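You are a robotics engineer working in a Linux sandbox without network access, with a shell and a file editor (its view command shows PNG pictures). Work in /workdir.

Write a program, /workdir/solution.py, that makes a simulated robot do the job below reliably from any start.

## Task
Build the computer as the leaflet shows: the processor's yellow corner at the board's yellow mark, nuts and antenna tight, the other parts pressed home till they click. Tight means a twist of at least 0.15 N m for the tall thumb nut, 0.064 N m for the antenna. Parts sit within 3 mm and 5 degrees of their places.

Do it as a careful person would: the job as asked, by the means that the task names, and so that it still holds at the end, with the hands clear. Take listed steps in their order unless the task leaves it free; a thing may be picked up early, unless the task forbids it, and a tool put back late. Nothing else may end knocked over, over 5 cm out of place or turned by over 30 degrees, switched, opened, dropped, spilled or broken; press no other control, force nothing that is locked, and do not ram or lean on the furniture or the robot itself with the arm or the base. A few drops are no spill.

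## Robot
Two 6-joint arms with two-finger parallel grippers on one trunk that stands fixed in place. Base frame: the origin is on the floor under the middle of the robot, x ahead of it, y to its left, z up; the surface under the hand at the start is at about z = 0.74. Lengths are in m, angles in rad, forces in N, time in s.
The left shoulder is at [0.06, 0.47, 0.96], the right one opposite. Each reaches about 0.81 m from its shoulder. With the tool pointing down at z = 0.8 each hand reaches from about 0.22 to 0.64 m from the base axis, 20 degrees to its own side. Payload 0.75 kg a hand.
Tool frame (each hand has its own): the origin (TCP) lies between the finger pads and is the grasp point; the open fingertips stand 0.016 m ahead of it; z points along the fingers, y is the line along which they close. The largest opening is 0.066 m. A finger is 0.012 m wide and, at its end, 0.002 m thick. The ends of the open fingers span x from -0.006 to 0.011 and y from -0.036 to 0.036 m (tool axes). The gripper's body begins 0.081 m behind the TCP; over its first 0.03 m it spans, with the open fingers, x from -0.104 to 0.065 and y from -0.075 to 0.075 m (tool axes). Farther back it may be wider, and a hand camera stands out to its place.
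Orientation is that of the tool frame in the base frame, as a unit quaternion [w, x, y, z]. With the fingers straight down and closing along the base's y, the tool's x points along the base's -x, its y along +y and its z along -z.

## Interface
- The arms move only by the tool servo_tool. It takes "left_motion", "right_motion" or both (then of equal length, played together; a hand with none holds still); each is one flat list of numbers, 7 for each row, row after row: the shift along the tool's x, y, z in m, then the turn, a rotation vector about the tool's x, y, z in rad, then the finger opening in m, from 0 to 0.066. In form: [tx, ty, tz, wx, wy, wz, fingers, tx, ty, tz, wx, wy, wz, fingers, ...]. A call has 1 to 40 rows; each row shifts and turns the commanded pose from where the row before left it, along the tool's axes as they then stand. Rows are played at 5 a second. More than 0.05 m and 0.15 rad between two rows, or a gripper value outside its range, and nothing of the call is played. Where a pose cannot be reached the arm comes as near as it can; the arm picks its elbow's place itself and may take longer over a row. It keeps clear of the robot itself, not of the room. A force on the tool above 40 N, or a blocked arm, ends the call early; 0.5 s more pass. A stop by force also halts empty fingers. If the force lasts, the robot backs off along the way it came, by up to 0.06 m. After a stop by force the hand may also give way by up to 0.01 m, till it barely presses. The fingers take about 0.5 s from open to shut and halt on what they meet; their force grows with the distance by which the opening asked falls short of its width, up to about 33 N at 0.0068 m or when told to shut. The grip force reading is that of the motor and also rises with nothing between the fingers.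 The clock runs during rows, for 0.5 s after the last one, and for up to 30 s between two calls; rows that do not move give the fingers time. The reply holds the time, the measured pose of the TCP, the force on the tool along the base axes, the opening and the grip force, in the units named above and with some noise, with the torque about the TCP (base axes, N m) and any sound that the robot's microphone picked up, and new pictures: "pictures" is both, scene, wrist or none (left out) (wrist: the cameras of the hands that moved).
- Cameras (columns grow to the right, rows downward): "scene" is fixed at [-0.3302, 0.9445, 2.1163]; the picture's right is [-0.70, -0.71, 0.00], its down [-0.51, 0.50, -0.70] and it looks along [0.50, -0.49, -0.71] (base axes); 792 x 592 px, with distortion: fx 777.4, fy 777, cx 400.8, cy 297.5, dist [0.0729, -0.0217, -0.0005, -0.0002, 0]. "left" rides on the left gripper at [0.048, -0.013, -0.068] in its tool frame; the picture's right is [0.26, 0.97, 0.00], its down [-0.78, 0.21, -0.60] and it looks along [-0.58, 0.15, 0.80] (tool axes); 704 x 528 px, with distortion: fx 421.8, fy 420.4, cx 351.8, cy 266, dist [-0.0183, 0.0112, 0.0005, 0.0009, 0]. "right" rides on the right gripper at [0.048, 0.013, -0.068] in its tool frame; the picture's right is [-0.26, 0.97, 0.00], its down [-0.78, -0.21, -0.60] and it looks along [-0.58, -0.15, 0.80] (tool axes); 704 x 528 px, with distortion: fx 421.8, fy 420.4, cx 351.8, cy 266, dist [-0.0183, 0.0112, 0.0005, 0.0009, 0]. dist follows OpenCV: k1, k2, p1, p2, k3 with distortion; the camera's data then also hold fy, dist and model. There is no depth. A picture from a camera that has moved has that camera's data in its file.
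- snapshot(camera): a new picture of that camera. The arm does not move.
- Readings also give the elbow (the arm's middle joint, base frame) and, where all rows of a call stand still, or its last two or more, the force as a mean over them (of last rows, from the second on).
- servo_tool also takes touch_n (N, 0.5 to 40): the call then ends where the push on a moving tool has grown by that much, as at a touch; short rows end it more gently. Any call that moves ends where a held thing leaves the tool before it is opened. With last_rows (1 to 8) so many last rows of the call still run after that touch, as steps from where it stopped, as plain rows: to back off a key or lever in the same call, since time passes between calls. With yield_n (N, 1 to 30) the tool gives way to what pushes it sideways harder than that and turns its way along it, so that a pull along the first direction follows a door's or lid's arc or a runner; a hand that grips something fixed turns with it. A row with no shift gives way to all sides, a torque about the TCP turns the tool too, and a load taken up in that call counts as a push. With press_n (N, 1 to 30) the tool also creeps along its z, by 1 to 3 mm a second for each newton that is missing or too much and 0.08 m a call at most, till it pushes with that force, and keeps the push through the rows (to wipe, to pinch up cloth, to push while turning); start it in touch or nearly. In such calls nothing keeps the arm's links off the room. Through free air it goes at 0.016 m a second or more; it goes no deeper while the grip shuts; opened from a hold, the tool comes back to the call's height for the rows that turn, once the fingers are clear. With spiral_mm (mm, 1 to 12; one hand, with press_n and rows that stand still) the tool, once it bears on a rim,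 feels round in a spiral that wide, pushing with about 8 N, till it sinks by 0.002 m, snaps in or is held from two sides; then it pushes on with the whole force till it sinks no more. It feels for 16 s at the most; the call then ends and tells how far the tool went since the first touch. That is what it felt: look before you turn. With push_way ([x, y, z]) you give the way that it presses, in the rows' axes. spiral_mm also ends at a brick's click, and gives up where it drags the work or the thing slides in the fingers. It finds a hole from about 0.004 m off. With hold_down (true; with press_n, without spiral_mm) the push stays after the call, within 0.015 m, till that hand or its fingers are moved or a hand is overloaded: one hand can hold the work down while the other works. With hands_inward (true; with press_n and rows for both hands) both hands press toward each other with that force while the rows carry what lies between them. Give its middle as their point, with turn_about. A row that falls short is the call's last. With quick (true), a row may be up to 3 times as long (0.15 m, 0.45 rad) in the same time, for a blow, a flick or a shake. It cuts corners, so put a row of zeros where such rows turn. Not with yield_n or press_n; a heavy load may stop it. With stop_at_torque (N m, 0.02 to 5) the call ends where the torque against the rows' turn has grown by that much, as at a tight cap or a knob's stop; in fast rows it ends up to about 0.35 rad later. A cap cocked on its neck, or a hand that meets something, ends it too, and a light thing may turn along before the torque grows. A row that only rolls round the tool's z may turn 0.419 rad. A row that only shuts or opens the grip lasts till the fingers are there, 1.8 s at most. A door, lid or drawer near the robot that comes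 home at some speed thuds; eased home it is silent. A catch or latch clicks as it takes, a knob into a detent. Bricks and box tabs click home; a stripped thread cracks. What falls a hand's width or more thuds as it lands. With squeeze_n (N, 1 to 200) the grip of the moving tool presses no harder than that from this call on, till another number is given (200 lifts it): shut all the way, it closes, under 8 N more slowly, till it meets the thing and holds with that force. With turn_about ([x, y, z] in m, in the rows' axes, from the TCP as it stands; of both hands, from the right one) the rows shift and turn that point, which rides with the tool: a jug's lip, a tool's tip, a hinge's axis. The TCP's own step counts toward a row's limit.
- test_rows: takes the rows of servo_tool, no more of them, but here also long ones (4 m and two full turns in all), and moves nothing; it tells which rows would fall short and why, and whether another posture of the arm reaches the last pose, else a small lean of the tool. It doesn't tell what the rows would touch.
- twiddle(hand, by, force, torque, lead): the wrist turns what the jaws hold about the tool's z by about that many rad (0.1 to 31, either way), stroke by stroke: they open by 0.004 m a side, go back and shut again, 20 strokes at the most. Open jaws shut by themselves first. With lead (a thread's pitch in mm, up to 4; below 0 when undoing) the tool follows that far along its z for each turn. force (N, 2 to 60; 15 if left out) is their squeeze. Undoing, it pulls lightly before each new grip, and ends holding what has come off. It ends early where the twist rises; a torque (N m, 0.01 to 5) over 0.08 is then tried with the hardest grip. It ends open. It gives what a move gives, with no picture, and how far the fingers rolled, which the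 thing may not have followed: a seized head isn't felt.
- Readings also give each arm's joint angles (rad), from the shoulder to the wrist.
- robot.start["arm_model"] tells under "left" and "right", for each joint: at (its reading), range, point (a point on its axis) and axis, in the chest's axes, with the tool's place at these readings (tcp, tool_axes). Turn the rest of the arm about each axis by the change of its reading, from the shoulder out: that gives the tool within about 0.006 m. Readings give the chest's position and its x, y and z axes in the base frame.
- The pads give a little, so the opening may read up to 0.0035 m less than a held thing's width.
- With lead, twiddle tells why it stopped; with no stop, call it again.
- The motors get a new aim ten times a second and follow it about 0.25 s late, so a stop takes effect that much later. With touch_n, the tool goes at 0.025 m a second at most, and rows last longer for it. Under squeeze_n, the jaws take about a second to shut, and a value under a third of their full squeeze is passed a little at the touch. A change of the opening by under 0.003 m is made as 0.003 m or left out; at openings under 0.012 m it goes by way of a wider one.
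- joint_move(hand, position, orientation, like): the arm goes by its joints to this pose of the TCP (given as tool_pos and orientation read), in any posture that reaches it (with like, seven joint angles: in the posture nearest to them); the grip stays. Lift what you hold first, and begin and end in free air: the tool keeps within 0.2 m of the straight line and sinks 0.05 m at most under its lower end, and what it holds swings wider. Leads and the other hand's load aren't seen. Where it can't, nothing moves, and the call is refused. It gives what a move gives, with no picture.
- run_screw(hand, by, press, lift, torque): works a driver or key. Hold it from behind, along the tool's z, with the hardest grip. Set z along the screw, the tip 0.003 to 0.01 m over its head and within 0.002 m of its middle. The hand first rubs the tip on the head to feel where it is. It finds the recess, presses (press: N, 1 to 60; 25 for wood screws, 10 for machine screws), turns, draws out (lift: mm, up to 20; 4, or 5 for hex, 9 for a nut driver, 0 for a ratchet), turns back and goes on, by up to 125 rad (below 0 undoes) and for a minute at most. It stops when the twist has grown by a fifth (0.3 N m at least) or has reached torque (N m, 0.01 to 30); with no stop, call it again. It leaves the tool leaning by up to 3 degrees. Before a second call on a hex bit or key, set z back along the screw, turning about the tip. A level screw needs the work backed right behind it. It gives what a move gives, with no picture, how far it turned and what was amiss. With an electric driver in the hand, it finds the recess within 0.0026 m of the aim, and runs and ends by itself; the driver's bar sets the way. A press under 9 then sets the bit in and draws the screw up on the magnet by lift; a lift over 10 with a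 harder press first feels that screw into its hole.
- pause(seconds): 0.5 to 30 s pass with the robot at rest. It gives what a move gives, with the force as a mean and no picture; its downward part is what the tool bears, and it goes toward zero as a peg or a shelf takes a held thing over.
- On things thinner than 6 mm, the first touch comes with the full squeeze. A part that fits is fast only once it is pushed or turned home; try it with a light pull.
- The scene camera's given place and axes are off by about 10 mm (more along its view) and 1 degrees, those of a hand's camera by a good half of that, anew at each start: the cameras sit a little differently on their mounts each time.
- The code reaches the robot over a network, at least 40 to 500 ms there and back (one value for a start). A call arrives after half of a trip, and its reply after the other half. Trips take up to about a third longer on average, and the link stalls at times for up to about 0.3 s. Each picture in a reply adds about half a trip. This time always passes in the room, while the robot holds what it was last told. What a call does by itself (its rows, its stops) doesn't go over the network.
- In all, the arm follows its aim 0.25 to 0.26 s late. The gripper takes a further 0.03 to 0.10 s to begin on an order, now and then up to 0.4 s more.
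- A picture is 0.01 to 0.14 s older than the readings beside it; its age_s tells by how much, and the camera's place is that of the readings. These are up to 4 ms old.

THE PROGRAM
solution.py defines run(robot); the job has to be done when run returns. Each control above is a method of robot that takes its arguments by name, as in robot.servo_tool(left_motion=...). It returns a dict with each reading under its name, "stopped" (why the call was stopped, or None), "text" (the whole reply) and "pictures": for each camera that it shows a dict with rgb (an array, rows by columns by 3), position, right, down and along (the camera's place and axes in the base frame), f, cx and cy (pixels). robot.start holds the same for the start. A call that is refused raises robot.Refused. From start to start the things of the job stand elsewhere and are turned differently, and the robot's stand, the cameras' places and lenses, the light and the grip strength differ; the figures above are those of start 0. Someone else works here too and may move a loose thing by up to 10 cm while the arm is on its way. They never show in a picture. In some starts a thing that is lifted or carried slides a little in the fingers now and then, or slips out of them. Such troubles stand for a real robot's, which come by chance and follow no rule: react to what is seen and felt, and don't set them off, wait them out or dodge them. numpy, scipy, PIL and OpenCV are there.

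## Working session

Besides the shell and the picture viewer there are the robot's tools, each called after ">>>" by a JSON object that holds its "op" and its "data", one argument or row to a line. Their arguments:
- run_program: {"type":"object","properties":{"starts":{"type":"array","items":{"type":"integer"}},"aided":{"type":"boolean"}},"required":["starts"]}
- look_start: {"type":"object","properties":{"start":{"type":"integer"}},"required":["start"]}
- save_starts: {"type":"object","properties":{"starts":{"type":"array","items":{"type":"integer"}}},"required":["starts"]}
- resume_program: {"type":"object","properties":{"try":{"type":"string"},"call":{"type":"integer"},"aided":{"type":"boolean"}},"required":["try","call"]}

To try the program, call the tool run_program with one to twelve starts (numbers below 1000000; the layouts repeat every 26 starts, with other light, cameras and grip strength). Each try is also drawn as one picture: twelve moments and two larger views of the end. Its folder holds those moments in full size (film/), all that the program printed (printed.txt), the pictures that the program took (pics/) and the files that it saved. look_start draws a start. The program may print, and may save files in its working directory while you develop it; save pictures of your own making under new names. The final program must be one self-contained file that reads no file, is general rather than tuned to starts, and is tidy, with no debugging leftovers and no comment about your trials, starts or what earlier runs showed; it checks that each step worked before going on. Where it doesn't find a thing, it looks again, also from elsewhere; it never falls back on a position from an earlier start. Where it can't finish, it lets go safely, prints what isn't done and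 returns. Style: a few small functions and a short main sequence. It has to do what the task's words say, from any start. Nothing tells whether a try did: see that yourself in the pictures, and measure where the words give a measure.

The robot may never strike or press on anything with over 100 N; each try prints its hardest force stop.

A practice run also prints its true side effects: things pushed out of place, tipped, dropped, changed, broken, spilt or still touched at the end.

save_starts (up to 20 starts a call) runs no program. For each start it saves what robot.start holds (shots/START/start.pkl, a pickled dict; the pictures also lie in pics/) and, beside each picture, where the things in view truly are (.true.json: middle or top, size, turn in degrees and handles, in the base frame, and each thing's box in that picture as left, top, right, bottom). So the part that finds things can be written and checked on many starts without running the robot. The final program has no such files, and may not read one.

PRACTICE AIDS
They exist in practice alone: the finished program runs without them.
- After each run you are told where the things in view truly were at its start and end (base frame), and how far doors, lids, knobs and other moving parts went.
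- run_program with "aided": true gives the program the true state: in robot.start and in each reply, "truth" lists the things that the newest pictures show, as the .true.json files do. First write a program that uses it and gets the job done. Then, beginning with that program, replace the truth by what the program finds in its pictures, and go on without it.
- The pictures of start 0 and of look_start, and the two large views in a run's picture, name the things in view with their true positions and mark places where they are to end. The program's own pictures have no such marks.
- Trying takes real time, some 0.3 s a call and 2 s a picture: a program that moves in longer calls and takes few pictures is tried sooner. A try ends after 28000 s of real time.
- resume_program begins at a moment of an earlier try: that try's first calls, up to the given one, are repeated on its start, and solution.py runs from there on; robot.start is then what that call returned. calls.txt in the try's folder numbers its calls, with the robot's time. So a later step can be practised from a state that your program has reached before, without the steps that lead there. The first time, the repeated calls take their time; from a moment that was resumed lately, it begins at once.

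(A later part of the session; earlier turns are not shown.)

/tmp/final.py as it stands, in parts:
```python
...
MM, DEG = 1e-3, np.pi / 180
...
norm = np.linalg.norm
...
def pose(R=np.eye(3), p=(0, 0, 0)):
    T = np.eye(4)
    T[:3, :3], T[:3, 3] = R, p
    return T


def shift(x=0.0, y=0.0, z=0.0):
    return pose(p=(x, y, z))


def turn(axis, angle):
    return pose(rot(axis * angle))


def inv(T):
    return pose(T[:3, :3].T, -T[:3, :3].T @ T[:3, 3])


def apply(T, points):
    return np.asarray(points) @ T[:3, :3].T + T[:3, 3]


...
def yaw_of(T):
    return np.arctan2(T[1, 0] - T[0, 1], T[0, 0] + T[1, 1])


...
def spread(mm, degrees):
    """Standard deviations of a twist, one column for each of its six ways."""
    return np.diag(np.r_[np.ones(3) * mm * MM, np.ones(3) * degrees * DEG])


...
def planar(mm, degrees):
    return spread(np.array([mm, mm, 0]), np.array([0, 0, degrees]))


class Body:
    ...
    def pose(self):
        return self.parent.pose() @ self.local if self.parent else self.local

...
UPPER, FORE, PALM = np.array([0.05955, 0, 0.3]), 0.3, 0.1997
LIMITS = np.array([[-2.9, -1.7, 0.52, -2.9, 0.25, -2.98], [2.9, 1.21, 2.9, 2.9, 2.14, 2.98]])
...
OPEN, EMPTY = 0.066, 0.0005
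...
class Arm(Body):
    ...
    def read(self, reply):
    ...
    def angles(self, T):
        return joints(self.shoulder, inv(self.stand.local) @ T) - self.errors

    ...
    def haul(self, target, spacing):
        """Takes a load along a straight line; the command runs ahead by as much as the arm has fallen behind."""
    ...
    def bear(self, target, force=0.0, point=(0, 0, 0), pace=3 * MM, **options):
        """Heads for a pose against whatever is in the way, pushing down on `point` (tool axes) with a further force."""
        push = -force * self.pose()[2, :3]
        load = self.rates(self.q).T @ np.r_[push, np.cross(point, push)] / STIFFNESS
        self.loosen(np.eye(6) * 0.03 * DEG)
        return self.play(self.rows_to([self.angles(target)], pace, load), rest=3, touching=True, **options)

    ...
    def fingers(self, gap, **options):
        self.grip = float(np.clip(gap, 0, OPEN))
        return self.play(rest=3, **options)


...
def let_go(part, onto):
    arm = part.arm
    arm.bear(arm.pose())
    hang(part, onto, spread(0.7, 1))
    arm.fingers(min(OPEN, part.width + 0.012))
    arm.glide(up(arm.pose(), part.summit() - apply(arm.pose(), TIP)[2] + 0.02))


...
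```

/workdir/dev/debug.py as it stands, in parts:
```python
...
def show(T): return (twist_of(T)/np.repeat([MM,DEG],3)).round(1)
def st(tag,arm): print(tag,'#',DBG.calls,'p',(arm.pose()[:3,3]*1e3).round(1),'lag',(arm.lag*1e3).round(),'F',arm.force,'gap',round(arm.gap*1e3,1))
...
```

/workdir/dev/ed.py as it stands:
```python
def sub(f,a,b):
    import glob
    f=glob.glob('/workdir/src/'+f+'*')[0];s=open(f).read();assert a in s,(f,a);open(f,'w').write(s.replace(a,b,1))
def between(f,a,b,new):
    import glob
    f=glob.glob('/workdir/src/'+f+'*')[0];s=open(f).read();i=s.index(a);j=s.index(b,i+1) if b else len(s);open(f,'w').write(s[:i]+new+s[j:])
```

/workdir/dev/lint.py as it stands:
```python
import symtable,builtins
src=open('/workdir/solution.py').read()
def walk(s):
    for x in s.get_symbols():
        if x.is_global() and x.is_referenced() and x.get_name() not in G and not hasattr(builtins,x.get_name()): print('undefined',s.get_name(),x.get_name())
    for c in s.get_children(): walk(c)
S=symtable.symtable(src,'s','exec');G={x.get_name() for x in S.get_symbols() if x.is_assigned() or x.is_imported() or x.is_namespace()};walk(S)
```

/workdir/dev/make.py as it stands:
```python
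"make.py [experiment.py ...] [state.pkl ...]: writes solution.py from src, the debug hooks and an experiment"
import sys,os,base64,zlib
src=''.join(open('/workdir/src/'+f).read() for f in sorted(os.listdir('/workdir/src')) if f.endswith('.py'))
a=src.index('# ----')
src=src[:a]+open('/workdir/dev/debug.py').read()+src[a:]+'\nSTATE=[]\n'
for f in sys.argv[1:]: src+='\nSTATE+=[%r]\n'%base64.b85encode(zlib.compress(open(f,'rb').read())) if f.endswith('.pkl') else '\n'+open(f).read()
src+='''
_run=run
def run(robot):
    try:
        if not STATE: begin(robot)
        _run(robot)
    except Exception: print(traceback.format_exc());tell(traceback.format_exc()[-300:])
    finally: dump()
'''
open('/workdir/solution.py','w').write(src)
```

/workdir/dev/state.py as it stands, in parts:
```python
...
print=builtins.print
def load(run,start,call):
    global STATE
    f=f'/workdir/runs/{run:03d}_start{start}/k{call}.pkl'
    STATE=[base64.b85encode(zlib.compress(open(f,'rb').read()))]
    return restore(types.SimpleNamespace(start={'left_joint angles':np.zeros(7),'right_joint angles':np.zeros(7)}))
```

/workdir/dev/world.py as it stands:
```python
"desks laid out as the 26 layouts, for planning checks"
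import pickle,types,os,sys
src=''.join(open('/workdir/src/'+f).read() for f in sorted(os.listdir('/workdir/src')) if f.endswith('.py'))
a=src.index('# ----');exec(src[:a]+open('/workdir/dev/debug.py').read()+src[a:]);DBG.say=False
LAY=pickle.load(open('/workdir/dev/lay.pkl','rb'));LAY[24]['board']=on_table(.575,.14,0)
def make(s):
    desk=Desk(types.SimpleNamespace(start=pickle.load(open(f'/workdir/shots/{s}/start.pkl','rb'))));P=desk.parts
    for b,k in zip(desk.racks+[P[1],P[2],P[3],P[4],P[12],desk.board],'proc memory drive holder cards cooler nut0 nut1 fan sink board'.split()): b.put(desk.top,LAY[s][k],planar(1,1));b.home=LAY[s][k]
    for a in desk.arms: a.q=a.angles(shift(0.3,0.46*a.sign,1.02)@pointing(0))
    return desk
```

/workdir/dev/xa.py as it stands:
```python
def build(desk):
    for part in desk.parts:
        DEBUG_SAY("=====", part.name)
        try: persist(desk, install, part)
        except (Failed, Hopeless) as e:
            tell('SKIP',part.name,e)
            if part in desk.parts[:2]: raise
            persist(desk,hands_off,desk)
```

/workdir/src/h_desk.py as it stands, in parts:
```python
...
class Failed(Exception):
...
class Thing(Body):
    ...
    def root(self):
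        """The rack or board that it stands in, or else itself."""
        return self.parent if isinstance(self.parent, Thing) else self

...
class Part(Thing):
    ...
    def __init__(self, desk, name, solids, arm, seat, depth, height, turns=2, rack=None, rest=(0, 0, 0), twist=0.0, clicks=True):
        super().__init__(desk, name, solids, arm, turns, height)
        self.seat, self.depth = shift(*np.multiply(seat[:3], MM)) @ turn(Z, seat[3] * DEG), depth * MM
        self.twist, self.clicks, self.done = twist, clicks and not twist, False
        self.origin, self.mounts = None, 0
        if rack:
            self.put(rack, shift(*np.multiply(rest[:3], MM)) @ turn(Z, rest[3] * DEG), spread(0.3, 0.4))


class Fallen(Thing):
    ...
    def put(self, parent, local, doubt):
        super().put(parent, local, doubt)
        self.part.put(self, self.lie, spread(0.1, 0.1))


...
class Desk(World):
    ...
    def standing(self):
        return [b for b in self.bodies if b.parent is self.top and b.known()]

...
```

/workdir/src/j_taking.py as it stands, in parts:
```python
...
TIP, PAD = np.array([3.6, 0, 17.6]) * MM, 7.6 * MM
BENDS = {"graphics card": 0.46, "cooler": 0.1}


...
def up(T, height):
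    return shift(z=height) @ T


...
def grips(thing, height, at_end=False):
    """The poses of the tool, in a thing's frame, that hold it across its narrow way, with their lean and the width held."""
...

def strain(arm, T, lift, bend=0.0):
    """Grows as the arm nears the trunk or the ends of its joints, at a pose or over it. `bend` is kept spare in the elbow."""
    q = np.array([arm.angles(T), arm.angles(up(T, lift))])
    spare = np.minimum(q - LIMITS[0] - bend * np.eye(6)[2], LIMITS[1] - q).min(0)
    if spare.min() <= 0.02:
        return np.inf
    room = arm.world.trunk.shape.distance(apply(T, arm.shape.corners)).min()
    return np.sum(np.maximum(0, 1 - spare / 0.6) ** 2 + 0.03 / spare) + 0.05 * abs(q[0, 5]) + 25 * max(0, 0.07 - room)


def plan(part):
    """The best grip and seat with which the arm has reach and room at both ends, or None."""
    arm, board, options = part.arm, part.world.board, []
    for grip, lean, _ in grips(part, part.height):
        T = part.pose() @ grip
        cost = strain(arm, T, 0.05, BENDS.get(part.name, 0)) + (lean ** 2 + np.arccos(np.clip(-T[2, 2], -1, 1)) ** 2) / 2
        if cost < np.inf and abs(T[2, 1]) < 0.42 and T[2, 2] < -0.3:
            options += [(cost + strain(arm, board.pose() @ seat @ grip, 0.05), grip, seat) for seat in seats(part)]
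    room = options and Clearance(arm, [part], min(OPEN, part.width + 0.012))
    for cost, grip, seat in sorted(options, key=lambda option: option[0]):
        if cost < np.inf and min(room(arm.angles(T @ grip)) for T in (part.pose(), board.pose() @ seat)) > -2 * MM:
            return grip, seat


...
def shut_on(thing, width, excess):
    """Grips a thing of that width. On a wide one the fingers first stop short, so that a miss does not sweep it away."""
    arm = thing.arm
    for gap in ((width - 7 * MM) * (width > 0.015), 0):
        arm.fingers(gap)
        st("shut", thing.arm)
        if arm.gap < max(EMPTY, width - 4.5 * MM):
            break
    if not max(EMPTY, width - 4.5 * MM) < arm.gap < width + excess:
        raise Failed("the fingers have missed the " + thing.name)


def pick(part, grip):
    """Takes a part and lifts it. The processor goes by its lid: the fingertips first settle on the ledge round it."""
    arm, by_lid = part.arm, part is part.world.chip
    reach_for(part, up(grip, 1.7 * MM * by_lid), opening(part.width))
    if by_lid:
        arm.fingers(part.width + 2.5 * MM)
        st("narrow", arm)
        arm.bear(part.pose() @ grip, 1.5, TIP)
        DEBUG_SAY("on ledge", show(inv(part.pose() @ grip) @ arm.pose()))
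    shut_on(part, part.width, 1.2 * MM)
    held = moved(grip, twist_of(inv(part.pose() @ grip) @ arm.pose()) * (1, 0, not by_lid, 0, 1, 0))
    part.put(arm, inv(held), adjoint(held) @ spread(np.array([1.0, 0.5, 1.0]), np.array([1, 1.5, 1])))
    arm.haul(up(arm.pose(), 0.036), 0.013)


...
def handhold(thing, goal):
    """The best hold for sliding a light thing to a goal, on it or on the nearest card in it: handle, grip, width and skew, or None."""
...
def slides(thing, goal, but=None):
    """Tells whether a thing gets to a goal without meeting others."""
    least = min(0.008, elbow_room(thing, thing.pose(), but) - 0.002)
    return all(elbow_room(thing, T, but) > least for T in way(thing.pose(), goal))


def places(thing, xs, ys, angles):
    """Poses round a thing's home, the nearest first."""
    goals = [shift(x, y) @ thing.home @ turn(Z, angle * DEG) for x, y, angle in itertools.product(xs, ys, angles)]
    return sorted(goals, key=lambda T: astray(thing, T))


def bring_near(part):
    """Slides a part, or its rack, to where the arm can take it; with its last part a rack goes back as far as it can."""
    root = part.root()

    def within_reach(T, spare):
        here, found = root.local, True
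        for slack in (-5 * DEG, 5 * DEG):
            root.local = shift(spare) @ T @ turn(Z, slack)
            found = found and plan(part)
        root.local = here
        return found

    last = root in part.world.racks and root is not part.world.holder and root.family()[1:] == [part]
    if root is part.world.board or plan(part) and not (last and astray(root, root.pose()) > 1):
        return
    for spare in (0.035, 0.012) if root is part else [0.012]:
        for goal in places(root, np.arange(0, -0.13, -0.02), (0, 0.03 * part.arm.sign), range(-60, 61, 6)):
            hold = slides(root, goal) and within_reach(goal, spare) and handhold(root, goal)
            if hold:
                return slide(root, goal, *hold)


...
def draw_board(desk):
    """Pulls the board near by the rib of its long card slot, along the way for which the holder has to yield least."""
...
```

```bash
cd /workdir && cat > dev/gpupicks.py <<'EOF'
import pickle,glob,re,numpy as np,sys
np.set_printoptions(precision=2,suppress=True,linewidth=200)
rows=[];name,side,a=(('graphics card','right',1),('cooler','left',0))[len(sys.argv)>1]
for d in sorted(glob.glob('runs/0[4-9]*')):
    try: s=open(d+'/say.txt').read(); L={l['n']:l for l in pickle.load(open(d+'/log.pkl','rb'))['log']}
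    except Exception: continue
    for m in re.finditer(r'== kept (\d+) picked '+name,s):
        n=int(m.group(1)); pre=s[:m.start()]; k=[int(x) for x in re.findall(r'shut # (\d+)',pre)]
        if not k or k[-1] not in L or n+1 not in L: continue
        k=k[-1]; p=np.array(L[k]['r'][side+'_tool_pos']); q=L[k]['q'][a]
        lag=min(L[j]['lag'][a][1] for j in range(k+1,n+1))
        stops=sum(bool(L[j]['r']['stopped']) for j in range(k+1,n+4) if j in L)
        rise=L[n]['r'][side+'_tool_pos'][2]-p[2]
        fmax=max(np.linalg.norm(L[j]['r'][side+'_ft_force']) for j in range(k+1,n+1))
        e=.306*np.sin(q[1]+.196);w=e+.3*np.sin(q[1]+q[2]);t=np.hypot(p[0]-.06,abs(p[1])-.47)
        rows.append((e+w+t,d[5:],q,n-k,lag*1e3,rise*1e3,fmax,stops,w,t))
for r in sorted(rows,key=lambda r:r[0])[-22:]: print('%.3f'%r[0],r[1],r[2],'hauls',r[3],'lag %.0f rise %.0f F %.0f'%r[4:7],'stops',r[7],'%.3f %.3f'%r[8:])
EOF
python3 dev/gpupicks.py; python3 dev/gpupicks.py c | tail -12; cat dev/plans.py dev/state.py; grep -h "slid card" runs/05[28]*/say.txt | cut -c1-150
```

```text
1.442 046_start51 [ 0.2   0.94  1.1   0.88  0.93 -1.56] hauls 5 lag -43 rise 39 F 20 stops 0 0.546 0.619
1.443 052_start216 [ 0.16  0.93  1.17  1.09  0.83 -1.66] hauls 5 lag -45 rise 35 F 23 stops 0 0.535 0.631
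1.443 058_start269 [ 0.1   0.94  1.13  0.97  0.86 -1.64] hauls 5 lag -44 rise 36 F 23 stops 0 0.540 0.626
1.445 052_start224 [ 0.22  0.93  1.11  0.84  0.85 -1.55] hauls 5 lag -43 rise 33 F 22 stops 0 0.543 0.625
1.446 046_start54 [ 0.13  0.91  1.1   0.77  0.84 -1.36] hauls 8 lag -45 rise 37 F 19 stops 0 0.545 0.628
1.447 043_start86 [ 0.19  0.92  1.13  0.91  0.82 -1.46] hauls 5 lag -43 rise 37 F 24 stops 0 0.541 0.631
1.450 043_start91 [ 0.06  0.93  1.02  0.64  0.97 -1.45] hauls 7 lag -51 rise 40 F 26 stops 0 0.555 0.618
1.451 043_start94 [ 0.22  0.94  1.09  0.83  0.86 -1.56] hauls 5 lag -44 rise 37 F 24 stops 0 0.546 0.627
1.453 052_start208 [ 0.1   0.93  1.1   0.88  0.85 -1.43] hauls 4 lag -32 rise 34 F 22 stops 0 0.545 0.631
1.454 058_start261 [ 0.19  0.96  1.26  1.52  0.61 -1.92] hauls 5 lag -45 rise 36 F 21 stops 0 0.519 0.656
1.458 052_start226 [ 0.16  0.92  1.12  0.85  0.76 -1.54] hauls 5 lag -42 rise 33 F 25 stops 0 0.543 0.640
1.461 052_start231 [ 0.03  0.91  1.14  0.99  0.73 -1.47] hauls 6 lag -51 rise 36 F 24 stops 0 0.540 0.647
1.462 058_start281 [ 0.15  0.98  1.1   1.05  0.88 -1.72] hauls 5 lag -44 rise 34 F 22 stops 0 0.545 0.635
1.471 046_start53 [ 0.23  0.98  1.01  0.8   0.91 -1.42] hauls 4 lag -34 rise 31 F 20 stops 0 0.556 0.633
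1.471 043_start99 [ 0.16  0.97  1.03  0.91  0.92 -1.58] hauls 5 lag -45 rise 33 F 17 stops 0 0.554 0.636
1.475 046_start64 [ 0.2   0.95  1.02  0.74  0.86 -1.44] hauls 4 lag -29 rise 37 F 26 stops 0 0.555 0.641
1.479 043_start96 [ 0.15  0.98  1.01  0.84  0.88 -1.6 ] hauls 6 lag -49 rise 37 F 24 stops 0 0.556 0.641
1.484 046_start48 [ 0.29  0.96  1.11  1.03  0.67 -1.5 ] hauls 5 lag -45 rise 37 F 25 stops 0 0.544 0.660
1.500 052_start223 [ 0.07  0.99  1.15  1.46  0.57 -1.8 ] hauls 5 lag -48 rise 36 F 23 stops 2 0.537 0.680
1.504 058_start223 [ 0.06  1.02  1.14  1.49  0.59 -1.85] hauls 5 lag -35 rise 37 F 21 stops 0 0.537 0.680
1.509 041_start75 [ 0.02  1.01  0.9   0.82  0.94 -1.36] hauls 6 lag -94 rise 9 F 38 stops 2 0.569 0.654
1.510 058_start262 [ 0.03  1.07  1.03  1.34  0.81 -1.81] hauls 4 lag -55 rise 6 F 26 stops 4 0.551 0.668
1.534 058_start274 [-0.24  1.05  0.93  0.24  0.57 -0.45] hauls 4 lag -30 rise 37 F 24 stops 0 0.565 0.678
1.538 046_start54 [-0.22  1.06  0.91  0.35  0.59 -0.52] hauls 5 lag -41 rise 37 F 24 stops 0 0.567 0.680
1.545 052_start211 [-0.16  1.08  0.96 -0.64  0.43  0.78] hauls 4 lag -25 rise 36 F 23 stops 0 0.560 0.693
1.550 058_start272 [-0.3   1.16  0.89  1.21  0.73 -1.64] hauls 4 lag -24 rise 39 F 26 stops 0 0.565 0.686
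1.552 052_start228 [-0.26  1.09  0.87 -0.03  0.57 -0.02] hauls 4 lag -29 rise 36 F 29 stops 0 0.572 0.687
1.561 049_start55 [-0.22  1.1   0.92 -0.52  0.4   0.62] hauls 4 lag -30 rise 40 F 25 stops 0 0.565 0.702
1.562 052_start208 [-0.19  1.11  0.85  0.42  0.55 -0.73] hauls 5 lag -40 rise 35 F 27 stops 0 0.573 0.695
1.572 044_start78 [-0.12  1.12  0.83  0.24  0.52 -0.44] hauls 4 lag -30 rise 37 F 29 stops 0 0.575 0.701
1.581 058_start262 [-0.12  1.13  0.86  0.25  0.36 -0.26] hauls 4 lag -30 rise 37 F 24 stops 0 0.571 0.714
1.584 046_start43 [-0.27  1.18  0.81  0.86  0.53 -1.2 ] hauls 5 lag -44 rise 36 F 26 stops 0 0.575 0.709
1.596 046_start61 [-0.22  1.17  0.81  0.81  0.41 -1.05] hauls 4 lag -31 rise 37 F 26 stops 0 0.574 0.722
1.598 058_start269 [-0.22  1.18  0.8   0.81  0.42 -1.04] hauls 6 lag -40 rise 37 F 24 stops 1 0.575 0.723
"offline plan check over layouts"
import sys
exec(open('/workdir/dev/world.py').read())
def slide(thing,goal,handle,grip,width,skew=0.):
    out.append('[%s %d %s]'%(thing.name[:6],norm((goal-thing.home)[:2,3])*1e3,round(wrap(yaw_of(goal)-yaw_of(thing.home))/DEG)));thing.put(thing.world.top,goal,planar(1,1))
def park(arm): pass
import builtins
for s in map(int,sys.argv[1:]):
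    desk=make(s);out=[]
    try: draw_board(desk)
    except Failed as e: out.append('FAIL '+str(e))
    for p in desk.parts:
        try:
            bring_near(p);f=plan(p)
            if not f: out.append('NOPLAN '+p.name)
            else: out.append('%d'%round(np.arccos(-f[0][2,2])/DEG));p.seat=f[1]
        except Failed as e: out.append('FAIL '+str(e))
        p.put(desk.board,p.seat,spread(1,1))
    builtins.print(s,*out,'| astray',[round(float(astray(r,r.pose())),1) for r in desk.racks])
"load(run,start,call): a desk as it was kept"
import pickle,types,os,sys,base64,zlib,builtins,glob
src=''.join(open('/workdir/src/'+f).read() for f in sorted(os.listdir('/workdir/src')) if f.endswith('.py'))
a=src.index('# ----');exec(src[:a]+open('/workdir/dev/debug.py').read()+src[a:]);DBG.say=False
print=builtins.print
def load(run,start,call):
    global STATE
    f=f'/workdir/runs/{run:03d}_start{start}/k{call}.pkl'
    STATE=[base64.b85encode(zlib.compress(open(f,'rb').read()))]
    return restore(types.SimpleNamespace(start={'left_joint angles':np.zeros(7),'right_joint angles':np.zeros(7)}))
   . slid card rack [-1.1 -2.2  0.3 -0.2  0.1 -1. ] from home [-41.8  -4.7   0.3  -0.2   0.1 -25. ]
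   . slid card rack [ 0.5 -0.9  0.4 -0.2  0.1 -1.1] from home [-19.5  -2.5   0.4  -0.2   0.1  -7.1]
   . slid card rack [-0.6 -0.7 -0.2 -0.   0.1  0.4] from home [-39.7   8.9  -0.2   0.    0.1 -23.6]
   . slid card rack [ 1.   0.9 -0.2 -0.   0.1  0.2] from home [-18.6  -3.   -0.2  -0.    0.1  -5.8]
   . slid card rack [ 0.5  2.1 -0.4  0.1  0.1  1.3] from home [-51.7  28.4  -0.3   0.1   0.  -40.7]
   . slid card rack [ 1.4 -1.  -0.4  0.1  0.  -2.4] from home [-16.9   7.6  -0.3   0.1   0.  -20.4]
   . slid card rack [-0.3  0.3 -0.3 -0.1  0.1  0.8] from home [-46.9 -17.1  -0.3  -0.1   0.1 -41.2]
   . slid card rack [-0.  -1.3 -0.5 -0.1  0.1 -0.9] from home [-19.7   4.5  -0.5  -0.    0.1 -24.9]
   . slid card rack [-0.6 -0.8 -0.  -0.   0.1  1.4] from home [-20.8   0.6  -0.   -0.    0.1 -16.6]
   . slid card rack [-0.5  1.1 -1.5 -0.1  0.1  2. ] from home [ -1.2 -28.9  -1.5  -0.    0.2 -52. ]
   . slid card rack [ 1.2 -0.7 -1.7 -0.   0.2 -0.4] from home [-21.  -29.9  -1.7   0.    0.2 -24.4]
   . slid card rack [ 0.7 -0.9 -0.1 -0.1  0.1  0.8] from home [-19.6  -1.7  -0.1  -0.    0.1 -17.2]
   . slid card rack [-1.1  1.4  0.7 -0.  -0.1  1.3] from home [-16.1 -30.8   0.7  -0.   -0.1 -22.7]
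   . slid card rack [-0.4  1.8  0.2 -0.1 -0.   0.2] from home [-19.8   2.5   0.1  -0.1  -0.  -17.8]
   . slid card rack [-2.8 -1.2 -1.5 -0.   0.2 -0.9] from home [-63.    1.7  -1.4   0.1   0.2 -36.9]
   . slid card rack [-0.  -2.  -1.7  0.1  0.2 -1. ] from home [-40.6  -1.2  -1.6   0.1   0.2 -19. ]
   . slid card rack [-0.4  1.5 -1.3 -0.1  0.2  2.4] from home [ -1.  -28.7  -1.3   0.    0.2 -51.6]
   . slid card rack [-0.  -0.1  0.7 -0.1 -0.   0.8] from home [-36.5  16.5   0.7  -0.1  -0.  -35.2]
   . slid card rack [ 1.4  1.2  0.9 -0.1  0.   0.1] from home [-16.8   9.5   0.9  -0.1   0.    0.1]
   . slid card rack [ 1.1  2.2  0.2 -0.1  0.   1.9] from home [-18.2   0.4   0.2  -0.1   0.  -16.1]
   . slid card rack [-1.2  0.6 -0.6 -0.1  0.2  0.3] from home [-40.4   5.8  -0.7  -0.    0.2 -29.7]
   . slid card rack [ 0.7  1.7 -0.1 -0.3  0.2  0.4] from home [-38.8   0.7  -0.1  -0.2   0.2 -17.6]
   . slid card rack [-0.3  0.5  0.2 -0.1 -0.   2.1] from home [-37.9  13.4   0.2  -0.1   0.  -33.9]
   . slid card rack [-0.1  0.4  0.1 -0.1  0.  -0.2] from home [-19.    6.8   0.1  -0.1   0.   -6.2]
   . slid card rack [-0.1  3.1  0.3  0.  -0.1  1.8] from home [-18.8   4.3   0.3   0.   -0.1 -22.2]
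   . slid card rack [-0.8  2.5  0.2 -0.  -0.   2.1] from home [-21.2 -26.4   0.2  -0.   -0.  -21.9]
```

```bash
cd /workdir && cat > /tmp/e.py <<'EOF'
exec(open('/workdir/dev/ed.py').read())
sub('j','''BENDS = {"graphics card": 0.46, "cooler": 0.1}
''','')
sub('j','''def strain(arm, T, lift, bend=0.0):
    """Grows as the arm nears the trunk or the ends of its joints, at a pose or over it. `bend` is kept spare in the elbow."""
    q = np.array([arm.angles(T), arm.angles(up(T, lift))])
    spare = np.minimum(q - LIMITS[0] - bend * np.eye(6)[2], LIMITS[1] - q).min(0)
''','''def leverage(arm, T):
    """Grows with the torque that the shoulder needs to lift a load at a pose."""
    return norm(apply(T, [-PALM * Z, 0 * Z])[:, :2] - arm.shoulder[:2], axis=1) @ (2, 1)


def strain(arm, T, lift):
    """Grows as the arm nears the trunk or the ends of its joints, at a pose or over it."""
    q = np.array([arm.angles(T), arm.angles(up(T, lift))])
    spare = np.minimum(q - LIMITS[0], LIMITS[1] - q).min(0)
''')
sub('j','''        cost = strain(arm, T, 0.05, BENDS.get(part.name, 0)) + (lean ** 2 + np.arccos(np.clip(-T[2, 2], -1, 1)) ** 2) / 2
        if cost < np.inf and abs(T[2, 1]) < 0.42 and T[2, 2] < -0.3:
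''','''        cost = strain(arm, T, 0.05) + (lean ** 2 + np.arccos(np.clip(-T[2, 2], -1, 1)) ** 2) / 2
        cost += 12 * max(0, leverage(arm, T) - part.leverage + 0.06)
        if cost < np.inf and leverage(arm, T) < part.leverage and abs(T[2, 1]) < 0.42 and T[2, 2] < -0.3:
''')
sub('j','''    arm = thing.arm
    for gap in ((width - 7 * MM) * (width > 0.015), 0):
        arm.fingers(gap)
        st("shut", thing.arm)
        if arm.gap < max(EMPTY, width - 4.5 * MM):
            break
    if not max(EMPTY, width - 4.5 * MM) < arm.gap < width + excess:
''','''    arm, least = thing.arm, width - 4.5 * MM if width > 0.015 else EMPTY
    for gap in (least - 2.5 * MM, 0):
        arm.fingers(gap)
        st("shut", thing.arm)
        if arm.gap < least:
            break
    if not least < arm.gap < width + excess:
''')
sub('j','''    arm.haul(up(arm.pose(), 0.036), 0.013)
''','''    low = arm.pose()
    arm.haul(up(low, 0.036), 0.013)
    if (arm.pose() - low)[2, 3] < 0.015:
        part.leverage = leverage(arm, low) - 0.03
        arm.bear(low)
        let_go(part, part.origin[0])
        raise Failed("the arm cannot lift the " + part.name + " so far out")
''')
sub('h','''        self.origin, self.mounts = None, 0
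''','''        self.origin, self.mounts, self.leverage = None, 0, {"graphics card": 1.735, "cooler": 1.85}.get(name, 2.0)
''')
EOF
python3 /tmp/e.py && (python3 dev/plans.py $(seq 0 12) > /tmp/p1.txt & python3 dev/plans.py $(seq 13 25) > /tmp/p2.txt; wait; cat /tmp/p1.txt /tmp/p2.txt)
```

```text
0 [board 180 0] 35 50 15 0 15 15 0 20 0 25 15 0 10 0 [card r 40 -24] 40 25 | astray [0.0, 0.0, 0.0, 0.0, 1.0]
1 [board 140 0] 25 20 10 5 15 5 0 5 0 30 25 5 10 0 [card r 36 -18] 45 35 | astray [0.0, 0.0, 0.0, 0.0, 0.8]
2 [holder 27 0] [board 171 0] 20 40 15 10 45 15 0 15 0 30 20 5 10 0 [card r 40 -18] 40 35 | astray [0.0, 0.0, 0.0, 0.6, 0.9]
3 [holder 27 12] [board 170 0] 15 [cooler 40 24] 45 15 5 25 20 5 25 5 5 5 0 5 5 [card r 40 -24] 25 20 | astray [0.0, 0.0, 0.0, 0.6, 1.0]
4 [board 130 0] 40 25 15 5 15 10 0 20 0 20 15 5 0 0 [card r 20 -6] 35 25 | astray [0.0, 0.0, 0.0, 0.0, 0.4]
5 [board 180 0] 20 20 10 0 25 15 0 20 0 5 0 5 10 5 [card r 40 -36] 25 [card r 20 0] 10 | astray [0.0, 0.0, 0.0, 0.0, 0.4]
6 [board 180 0] 25 15 15 0 10 20 5 25 5 5 5 5 10 5 [card r 20 -18] 30 15 | astray [0.0, 0.0, 0.0, 0.0, 0.7]
7 [board 130 0] 35 30 15 0 35 10 0 20 0 20 15 0 0 0 [card r 60 -36] 30 [card r 20 -18] 25 | astray [0.0, 0.0, 0.0, 0.0, 0.7]
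8 [holder 16 0] [board 140 0] 40 25 5 5 15 15 10 15 10 30 20 10 5 0 [card r 50 -42] 45 [card r 36 -18] 35 | astray [0.0, 0.0, 0.0, 0.4, 0.8]
9 [board 180 0] 40 60 15 0 20 15 5 20 5 25 15 5 10 0 [card r 40 -30] 40 [card r 20 -12] 30 | astray [0.0, 0.0, 0.0, 0.0, 0.5]
10 [holder 36 0] [board 171 0] 25 10 10 0 15 5 5 0 5 30 20 5 5 0 [card r 20 -12] 45 35 | astray [0.0, 0.0, 0.0, 0.8, 0.5]
11 [holder 16 0] [board 180 0] 15 15 15 0 25 20 0 20 0 5 5 5 10 5 [card r 40 -18] 30 15 | astray [0.0, 0.0, 0.0, 0.4, 0.9]
12 [board 130 0] 15 [cooler 40 -18] 35 15 5 25 15 5 20 5 20 15 0 5 0 [card r 20 -12] 40 25 | astray [0.0, 0.0, 0.0, 0.0, 0.5]
13 [holder 31 -12] [board 202 0] 30 35 15 10 40 15 0 20 0 15 10 0 0 5 [card r 40 -24] 35 25 | astray [0.0, 0.0, 0.0, 0.7, 1.0]
14 [holder 50 -12] [board 152 -10] 15 40 10 0 15 10 0 15 0 10 5 0 5 10 [card r 40 -36] 30 [card r 20 -12] 25 | astray [0.0, 0.0, 0.0, 1.1, 0.5]
15 [board 229 0] 25 25 15 5 45 15 5 25 5 15 15 5 10 5 NOPLAN graphics card [card r 36 -24] 30 | astray [0.0, 0.0, 0.0, 0.0, 1.0]
16 [board 140 0] 50 25 0 5 25 5 0 5 0 35 25 5 10 0 [card r 20 -18] 45 35 | astray [0.0, 0.0, 0.0, 0.0, 0.7]
17 [holder 23 12] [board 120 0] 10 60 15 10 20 20 10 25 5 25 20 10 15 0 [card r 20 -18] 40 30 | astray [0.0, 0.0, 0.0, 0.6, 0.7]
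18 [holder 12 0] [board 180 0] 25 30 15 10 35 15 0 15 0 20 15 5 5 0 [card r 36 -30] 40 [card r 20 0] 30 | astray [0.0, 0.0, 0.0, 0.3, 0.4]
19 [board 130 0] 10 15 10 0 15 10 5 10 5 35 25 5 15 0 [card r 36 -18] 45 35 | astray [0.0, 0.0, 0.0, 0.0, 0.8]
20 [holder 44 -12] [board 120 0] 20 [cooler 50 -12] 40 15 10 40 15 0 20 0 20 15 5 5 0 [card r 20 -18] 40 30 | astray [0.0, 0.0, 0.0, 1.0, 0.7]
21 [board 130 0] 25 20 10 0 20 15 0 20 0 20 15 0 5 0 [card r 36 -30] 40 [card r 20 0] 30 | astray [0.0, 0.0, 0.0, 0.0, 0.4]
22 [holder 16 0] [board 140 0] 30 15 10 5 45 10 5 15 5 35 25 5 10 0 [card r 36 -18] 45 35 | astray [0.0, 0.0, 0.0, 0.4, 0.8]
23 [holder 27 12] [board 202 -5] 20 20 20 5 40 15 0 20 0 15 10 0 0 10 [card r 59 -42] 40 [card r 40 -18] 30 | astray [0.0, 0.0, 0.0, 0.6, 0.9]
24 [holder 21 0] [board 130 0] 20 [cooler 40 -18] 40 10 5 30 5 0 10 0 35 25 15 15 5 [card r 20 -12] 40 35 | astray [0.0, 0.0, 0.0, 0.5, 0.5]
25 [holder 20 12] [board 140 0] 40 25 10 5 25 5 0 5 0 30 20 10 10 0 [card r 40 -36] 45 [card r 20 -12] 35 | astray [0.0, 0.0, 0.0, 0.5, 0.5]
```

```bash
cd /workdir && cat dev/world.py; cat > /tmp/t.py <<'EOF'
exec(open('/workdir/dev/world.py').read())
import builtins;print=builtins.print
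def slide(thing,goal,handle,grip,width,skew=0.): thing.put(thing.world.top,goal,planar(1,1));print('slide',thing.name,show(inv(thing.home)@goal))
def park(a):pass
desk=make(15);draw_board(desk)
for p in desk.parts[:14]: p.put(desk.board,p.seat,spread(1,1))
for b in desk.standing(): print(b.name,b.pose()[:2,3],round(yaw_of(b.pose())/DEG))
g=desk.parts[14];root=g.root();here=root.local
for goal in places(root, np.arange(0, -0.13, -0.02), (0, 0.03 * g.arm.sign), range(-60, 61, 6)):
    root.local=here
    s=slides(root,goal);h=s and handhold(root,goal)
    if not h: continue
    ok=[]
    for slack in (-5*DEG,0,5*DEG):
        root.local=shift(0.012)@goal@turn(Z,slack);g.leverage=2
        best=min([(leverage(g.arm,g.pose()@gr),round(l/DEG)) for gr,l,_ in grips(g,g.height) if strain(g.arm,g.pose()@gr,.05)<np.inf and (g.pose()@gr)[2,2]<-.3],default=(9,0))
        ok.append('%.3f/%d'%best)
    print(show(inv(root.home)@goal)[[0,1,5]],np.round((goal-root.home)[:2,3],3),ok)
EOF
python3 /tmp/t.py | head -60
```

```text
"desks laid out as the 26 layouts, for planning checks"
import pickle,types,os,sys
src=''.join(open('/workdir/src/'+f).read() for f in sorted(os.listdir('/workdir/src')) if f.endswith('.py'))
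a=src.index('# ----');exec(src[:a]+open('/workdir/dev/debug.py').read()+src[a:]);DBG.say=False
LAY=pickle.load(open('/workdir/dev/lay.pkl','rb'));LAY[24]['board']=on_table(.575,.14,0)
def make(s):
    desk=Desk(types.SimpleNamespace(start=pickle.load(open(f'/workdir/shots/{s}/start.pkl','rb'))));P=desk.parts
    for b,k in zip(desk.racks+[P[1],P[2],P[3],P[4],P[12],desk.board],'proc memory drive holder cards cooler nut0 nut1 fan sink board'.split()): b.put(desk.top,LAY[s][k],planar(1,1));b.home=LAY[s][k]
    for a in desk.arms: a.q=a.angles(shift(0.3,0.46*a.sign,1.02)@pointing(0))
    return desk
slide board [-230.    -0.7    0.     0.     0.     0. ]
board [0.396 0.04 ] 0
processor stand [0.649 0.233] -23
memory rack [0.516 0.265] 3
drive rack [ 0.585 -0.245] 11
holder [ 0.359 -0.21 ] 16
card rack [ 0.72  -0.276] 4
[  0.   0. -18.] [0. 0.] ['9.000/0', '9.000/0', '9.000/0']
[ -2.1 -29.9 -18. ] [ 0.   -0.03] ['9.000/0', '9.000/0', '9.000/0']
[-22.  -28.5 -12. ] [-0.02 -0.03] ['9.000/0', '9.000/0', '9.000/0']
[-22.  -28.5 -18. ] [-0.02 -0.03] ['9.000/0', '9.000/0', '9.000/0']
[  0.   0. -24.] [0. 0.] ['9.000/0', '9.000/0', '9.000/0']
[ -2.1 -29.9 -24. ] [ 0.   -0.03] ['9.000/0', '9.000/0', '9.000/0']
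[-22.  -28.5 -24. ] [-0.02 -0.03] ['9.000/0', '9.000/0', '9.000/0']
[  0.   0. -30.] [0. 0.] ['9.000/0', '9.000/0', '9.000/0']
[ -2.1 -29.9 -30. ] [ 0.   -0.03] ['9.000/0', '9.000/0', '9.000/0']
[-22.  -28.5 -30. ] [-0.02 -0.03] ['1.798/65', '9.000/0', '9.000/0']
[  0.   0. -36.] [0. 0.] ['1.829/65', '9.000/0', '9.000/0']
[ -2.1 -29.9 -36. ] [ 0.   -0.03] ['1.820/65', '9.000/0', '9.000/0']
[-22.  -28.5 -36. ] [-0.02 -0.03] ['1.761/65', '1.792/65', '1.843/55']
[ -2.1 -29.9 -42. ] [ 0.   -0.03] ['1.785/65', '1.814/65', '9.000/0']
[ -2.1 -29.9 -48. ] [ 0.   -0.03] ['1.754/65', '1.780/65', '1.808/65']
[ -2.1 -29.9 -54. ] [ 0.   -0.03] ['1.726/65', '1.749/65', '1.774/65']
```

```bash
cd /workdir && sed -i 's/(0, 0.03 \* g.arm.sign), range(-60, 61, 6))/(0, -.03,-.045,-.06,-.09), range(-72, 1, 6))/; s/np.arange(0, -0.13, -0.02)/np.arange(0, -0.07, -0.01)/' /tmp/t.py && python3 /tmp/t.py | grep -v "9.000/0'\]" | head -70
```

```text
slide board [-230.    -0.7    0.     0.     0.     0. ]
board [0.396 0.04 ] 0
processor stand [0.649 0.233] -23
memory rack [0.516 0.265] 3
drive rack [ 0.585 -0.245] 11
holder [ 0.359 -0.21 ] 16
card rack [ 0.72  -0.276] 4
[-22.  -28.5 -36. ] [-0.02 -0.03] ['1.761/65', '1.792/65', '1.843/55']
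[-33.1 -42.8 -36. ] [-0.03  -0.045] ['1.728/65', '1.760/65', '1.793/65']
[-34.1 -57.8 -36. ] [-0.03 -0.06] ['1.727/65', '1.759/65', '1.792/65']
[-12.1 -29.2 -42. ] [-0.01 -0.03] ['1.755/65', '1.784/65', '1.815/65']
[-13.1 -44.2 -42. ] [-0.01  -0.045] ['1.752/65', '1.782/65', '1.813/65']
[-23.1 -43.5 -42. ] [-0.02  -0.045] ['1.722/65', '1.752/65', '1.783/65']
[-33.1 -42.8 -42. ] [-0.03  -0.045] ['1.692/65', '1.722/65', '1.753/65']
[-14.2 -59.2 -42. ] [-0.01 -0.06] ['1.750/65', '1.780/65', '1.812/65']
[-24.1 -58.5 -42. ] [-0.02 -0.06] ['1.720/65', '1.750/65', '1.782/65']
[-34.1 -57.8 -42. ] [-0.03 -0.06] ['1.690/65', '1.720/65', '1.752/65']
[-44.1 -57.1 -42. ] [-0.04 -0.06] ['1.660/65', '1.690/65', '1.722/65']
[ -2.1 -29.9 -48. ] [ 0.   -0.03] ['1.754/65', '1.780/65', '1.808/65']
[-12.1 -29.2 -48. ] [-0.01 -0.03] ['1.724/65', '1.750/65', '1.778/65']
[ -3.1 -44.9 -48. ] [ 0.    -0.045] ['1.750/65', '1.776/65', '1.805/65']
[-13.1 -44.2 -48. ] [-0.01  -0.045] ['1.720/65', '1.746/65', '1.775/65']
[-23.1 -43.5 -48. ] [-0.02  -0.045] ['1.690/65', '1.717/65', '1.746/65']
[ -4.2 -59.9 -48. ] [ 0.   -0.06] ['1.747/65', '1.774/65', '1.804/65']
[-14.2 -59.2 -48. ] [-0.01 -0.06] ['1.717/65', '1.744/65', '1.774/65']
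[-24.1 -58.5 -48. ] [-0.02 -0.06] ['1.687/65', '1.714/65', '1.744/65']
[-34.1 -57.8 -48. ] [-0.03 -0.06] ['1.657/65', '1.685/65', '1.714/65']
[-44.1 -57.1 -48. ] [-0.04 -0.06] ['1.627/65', '1.655/65', '1.684/65']
[-16.3 -89.1 -42. ] [-0.01 -0.09] ['1.749/65', '1.780/65', '1.813/65']
[ -2.1 -29.9 -54. ] [ 0.   -0.03] ['1.726/65', '1.749/65', '1.774/65']
[ -3.1 -44.9 -54. ] [ 0.    -0.045] ['1.721/65', '1.745/65', '1.771/65']
[-13.1 -44.2 -54. ] [-0.01  -0.045] ['1.692/65', '1.715/65', '1.741/65']
[-23.1 -43.5 -54. ] [-0.02  -0.045] ['1.662/65', '1.685/65', '1.711/65']
[ -4.2 -59.9 -54. ] [ 0.   -0.06] ['1.718/65', '1.742/65', '1.768/65']
[-26.2 -88.4 -42. ] [-0.02 -0.09] ['1.719/65', '1.750/65', '1.783/65']
[-14.2 -59.2 -54. ] [-0.01 -0.06] ['1.688/65', '1.712/65', '1.739/65']
[-24.1 -58.5 -54. ] [-0.02 -0.06] ['1.658/65', '1.682/65', '1.709/65']
[-34.1 -57.8 -54. ] [-0.03 -0.06] ['1.628/65', '1.652/65', '1.679/65']
[-44.1 -57.1 -54. ] [-0.04 -0.06] ['1.598/65', '1.622/65', '1.649/65']
[ -6.3 -89.8 -48. ] [ 0.   -0.09] ['1.744/65', '1.773/65', '1.804/65']
[-36.2 -87.7 -36. ] [-0.03 -0.09] ['1.727/65', '1.760/65', '1.794/65']
[-16.3 -89.1 -48. ] [-0.01 -0.09] ['1.715/65', '1.743/65', '1.774/65']
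[-36.2 -87.7 -42. ] [-0.03 -0.09] ['1.689/65', '1.721/65', '1.753/65']
[-26.2 -88.4 -48. ] [-0.02 -0.09] ['1.685/65', '1.713/65', '1.744/65']
[-36.2 -87.7 -48. ] [-0.03 -0.09] ['1.655/65', '1.683/65', '1.714/65']
[-46.2 -87.  -30. ] [-0.04 -0.09] ['1.737/65', '1.771/65', '1.824/50']
[-46.2 -87.  -36. ] [-0.04 -0.09] ['1.697/65', '1.730/65', '1.764/65']
[-46.2 -87.  -42. ] [-0.04 -0.09] ['1.660/65', '1.691/65', '1.723/65']
[ -6.3 -89.8 -54. ] [ 0.   -0.09] ['1.714/65', '1.739/65', '1.767/65']
[-16.3 -89.1 -54. ] [-0.01 -0.09] ['1.684/65', '1.709/65', '1.737/65']
[-26.2 -88.4 -54. ] [-0.02 -0.09] ['1.654/65', '1.679/65', '1.707/65']
[-46.2 -87.  -48. ] [-0.04 -0.09] ['1.625/65', '1.654/65', '1.684/65']
[-36.2 -87.7 -54. ] [-0.03 -0.09] ['1.624/65', '1.649/65', '1.678/65']
[-56.2 -86.3 -36. ] [-0.05 -0.09] ['1.667/65', '1.700/65', '1.735/65']
[-56.2 -86.3 -42. ] [-0.05 -0.09] ['1.630/65', '1.661/65', '1.694/65']
[ -3.1 -44.9 -60. ] [ 0.    -0.045] ['1.698/65', '1.717/65', '1.740/65']
[-13.1 -44.2 -60. ] [-0.01  -0.045] ['1.668/65', '1.687/65', '1.710/65']
[-23.1 -43.5 -60. ] [-0.02  -0.045] ['1.638/65', '1.658/65', '1.680/65']
[ -4.2 -59.9 -60. ] [ 0.   -0.06] ['1.693/65', '1.713/65', '1.737/65']
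[-14.2 -59.2 -60. ] [-0.01 -0.06] ['1.663/65', '1.683/65', '1.707/65']
[-24.1 -58.5 -60. ] [-0.02 -0.06] ['1.633/65', '1.653/65', '1.677/65']
[-34.1 -57.8 -60. ] [-0.03 -0.06] ['1.603/65', '1.624/65', '1.647/65']
[-44.1 -57.1 -60. ] [-0.04 -0.06] ['1.574/65', '1.594/65', '1.617/65']
[-46.2 -87.  -54. ] [-0.04 -0.09] ['1.594/65', '1.620/65', '1.648/65']
[-56.2 -86.3 -48. ] [-0.05 -0.09] ['1.595/65', '1.624/65', '1.655/65']
[ -6.3 -89.8 -60. ] [ 0.   -0.09] ['1.687/65', '1.709/65', '1.734/65']
[-16.3 -89.1 -60. ] [-0.01 -0.09] ['1.657/65', '1.679/65', '1.704/65']
[-56.2 -86.3 -54. ] [-0.05 -0.09] ['1.564/65', '1.590/65', '1.618/65']
[-26.2 -88.4 -60. ] [-0.02 -0.09] ['1.627/65', '1.649/65', '1.674/65']
[-36.2 -87.7 -60. ] [-0.03 -0.09] ['1.597/65', '1.619/65', '1.644/65']
```

```bash
cd /workdir && cat > /tmp/e.py <<'EOF'
exec(open('/workdir/dev/ed.py').read())
sub('j','(0, 0.03 * part.arm.sign), range(-60, 61, 6))','np.array([0, 0.03, 0.06]) * part.arm.sign, range(-60, 61, 6))')
EOF
python3 /tmp/e.py && time python3 dev/plans.py 15 8 23 7; python3 dev/make.py dev/xa.py; python3 dev/lint.py
```

```text
15 [board 229 0] 25 25 15 5 45 15 5 25 5 15 15 5 10 5 [card r 72 -42] 55 [card r 36 -24] 30 | astray [0.0, 0.0, 0.0, 0.0, 1.0]
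8 [holder 16 0] [board 140 0] 40 25 5 5 15 15 10 15 10 30 20 10 5 0 [card r 50 -42] 45 [card r 36 -18] 35 | astray [0.0, 0.0, 0.0, 0.4, 0.8]
23 [holder 27 12] [board 202 -5] 20 20 20 5 40 15 0 20 0 15 10 0 0 10 [card r 59 -42] 40 [card r 40 -18] 30 | astray [0.0, 0.0, 0.0, 0.6, 0.9]
7 [board 130 0] 35 30 15 0 35 10 0 20 0 20 15 0 0 0 [card r 60 -36] 30 [card r 20 -18] 25 | astray [0.0, 0.0, 0.0, 0.0, 0.7]
real	0m20.843s
user	0m20.977s
sys	0m0.064s
```

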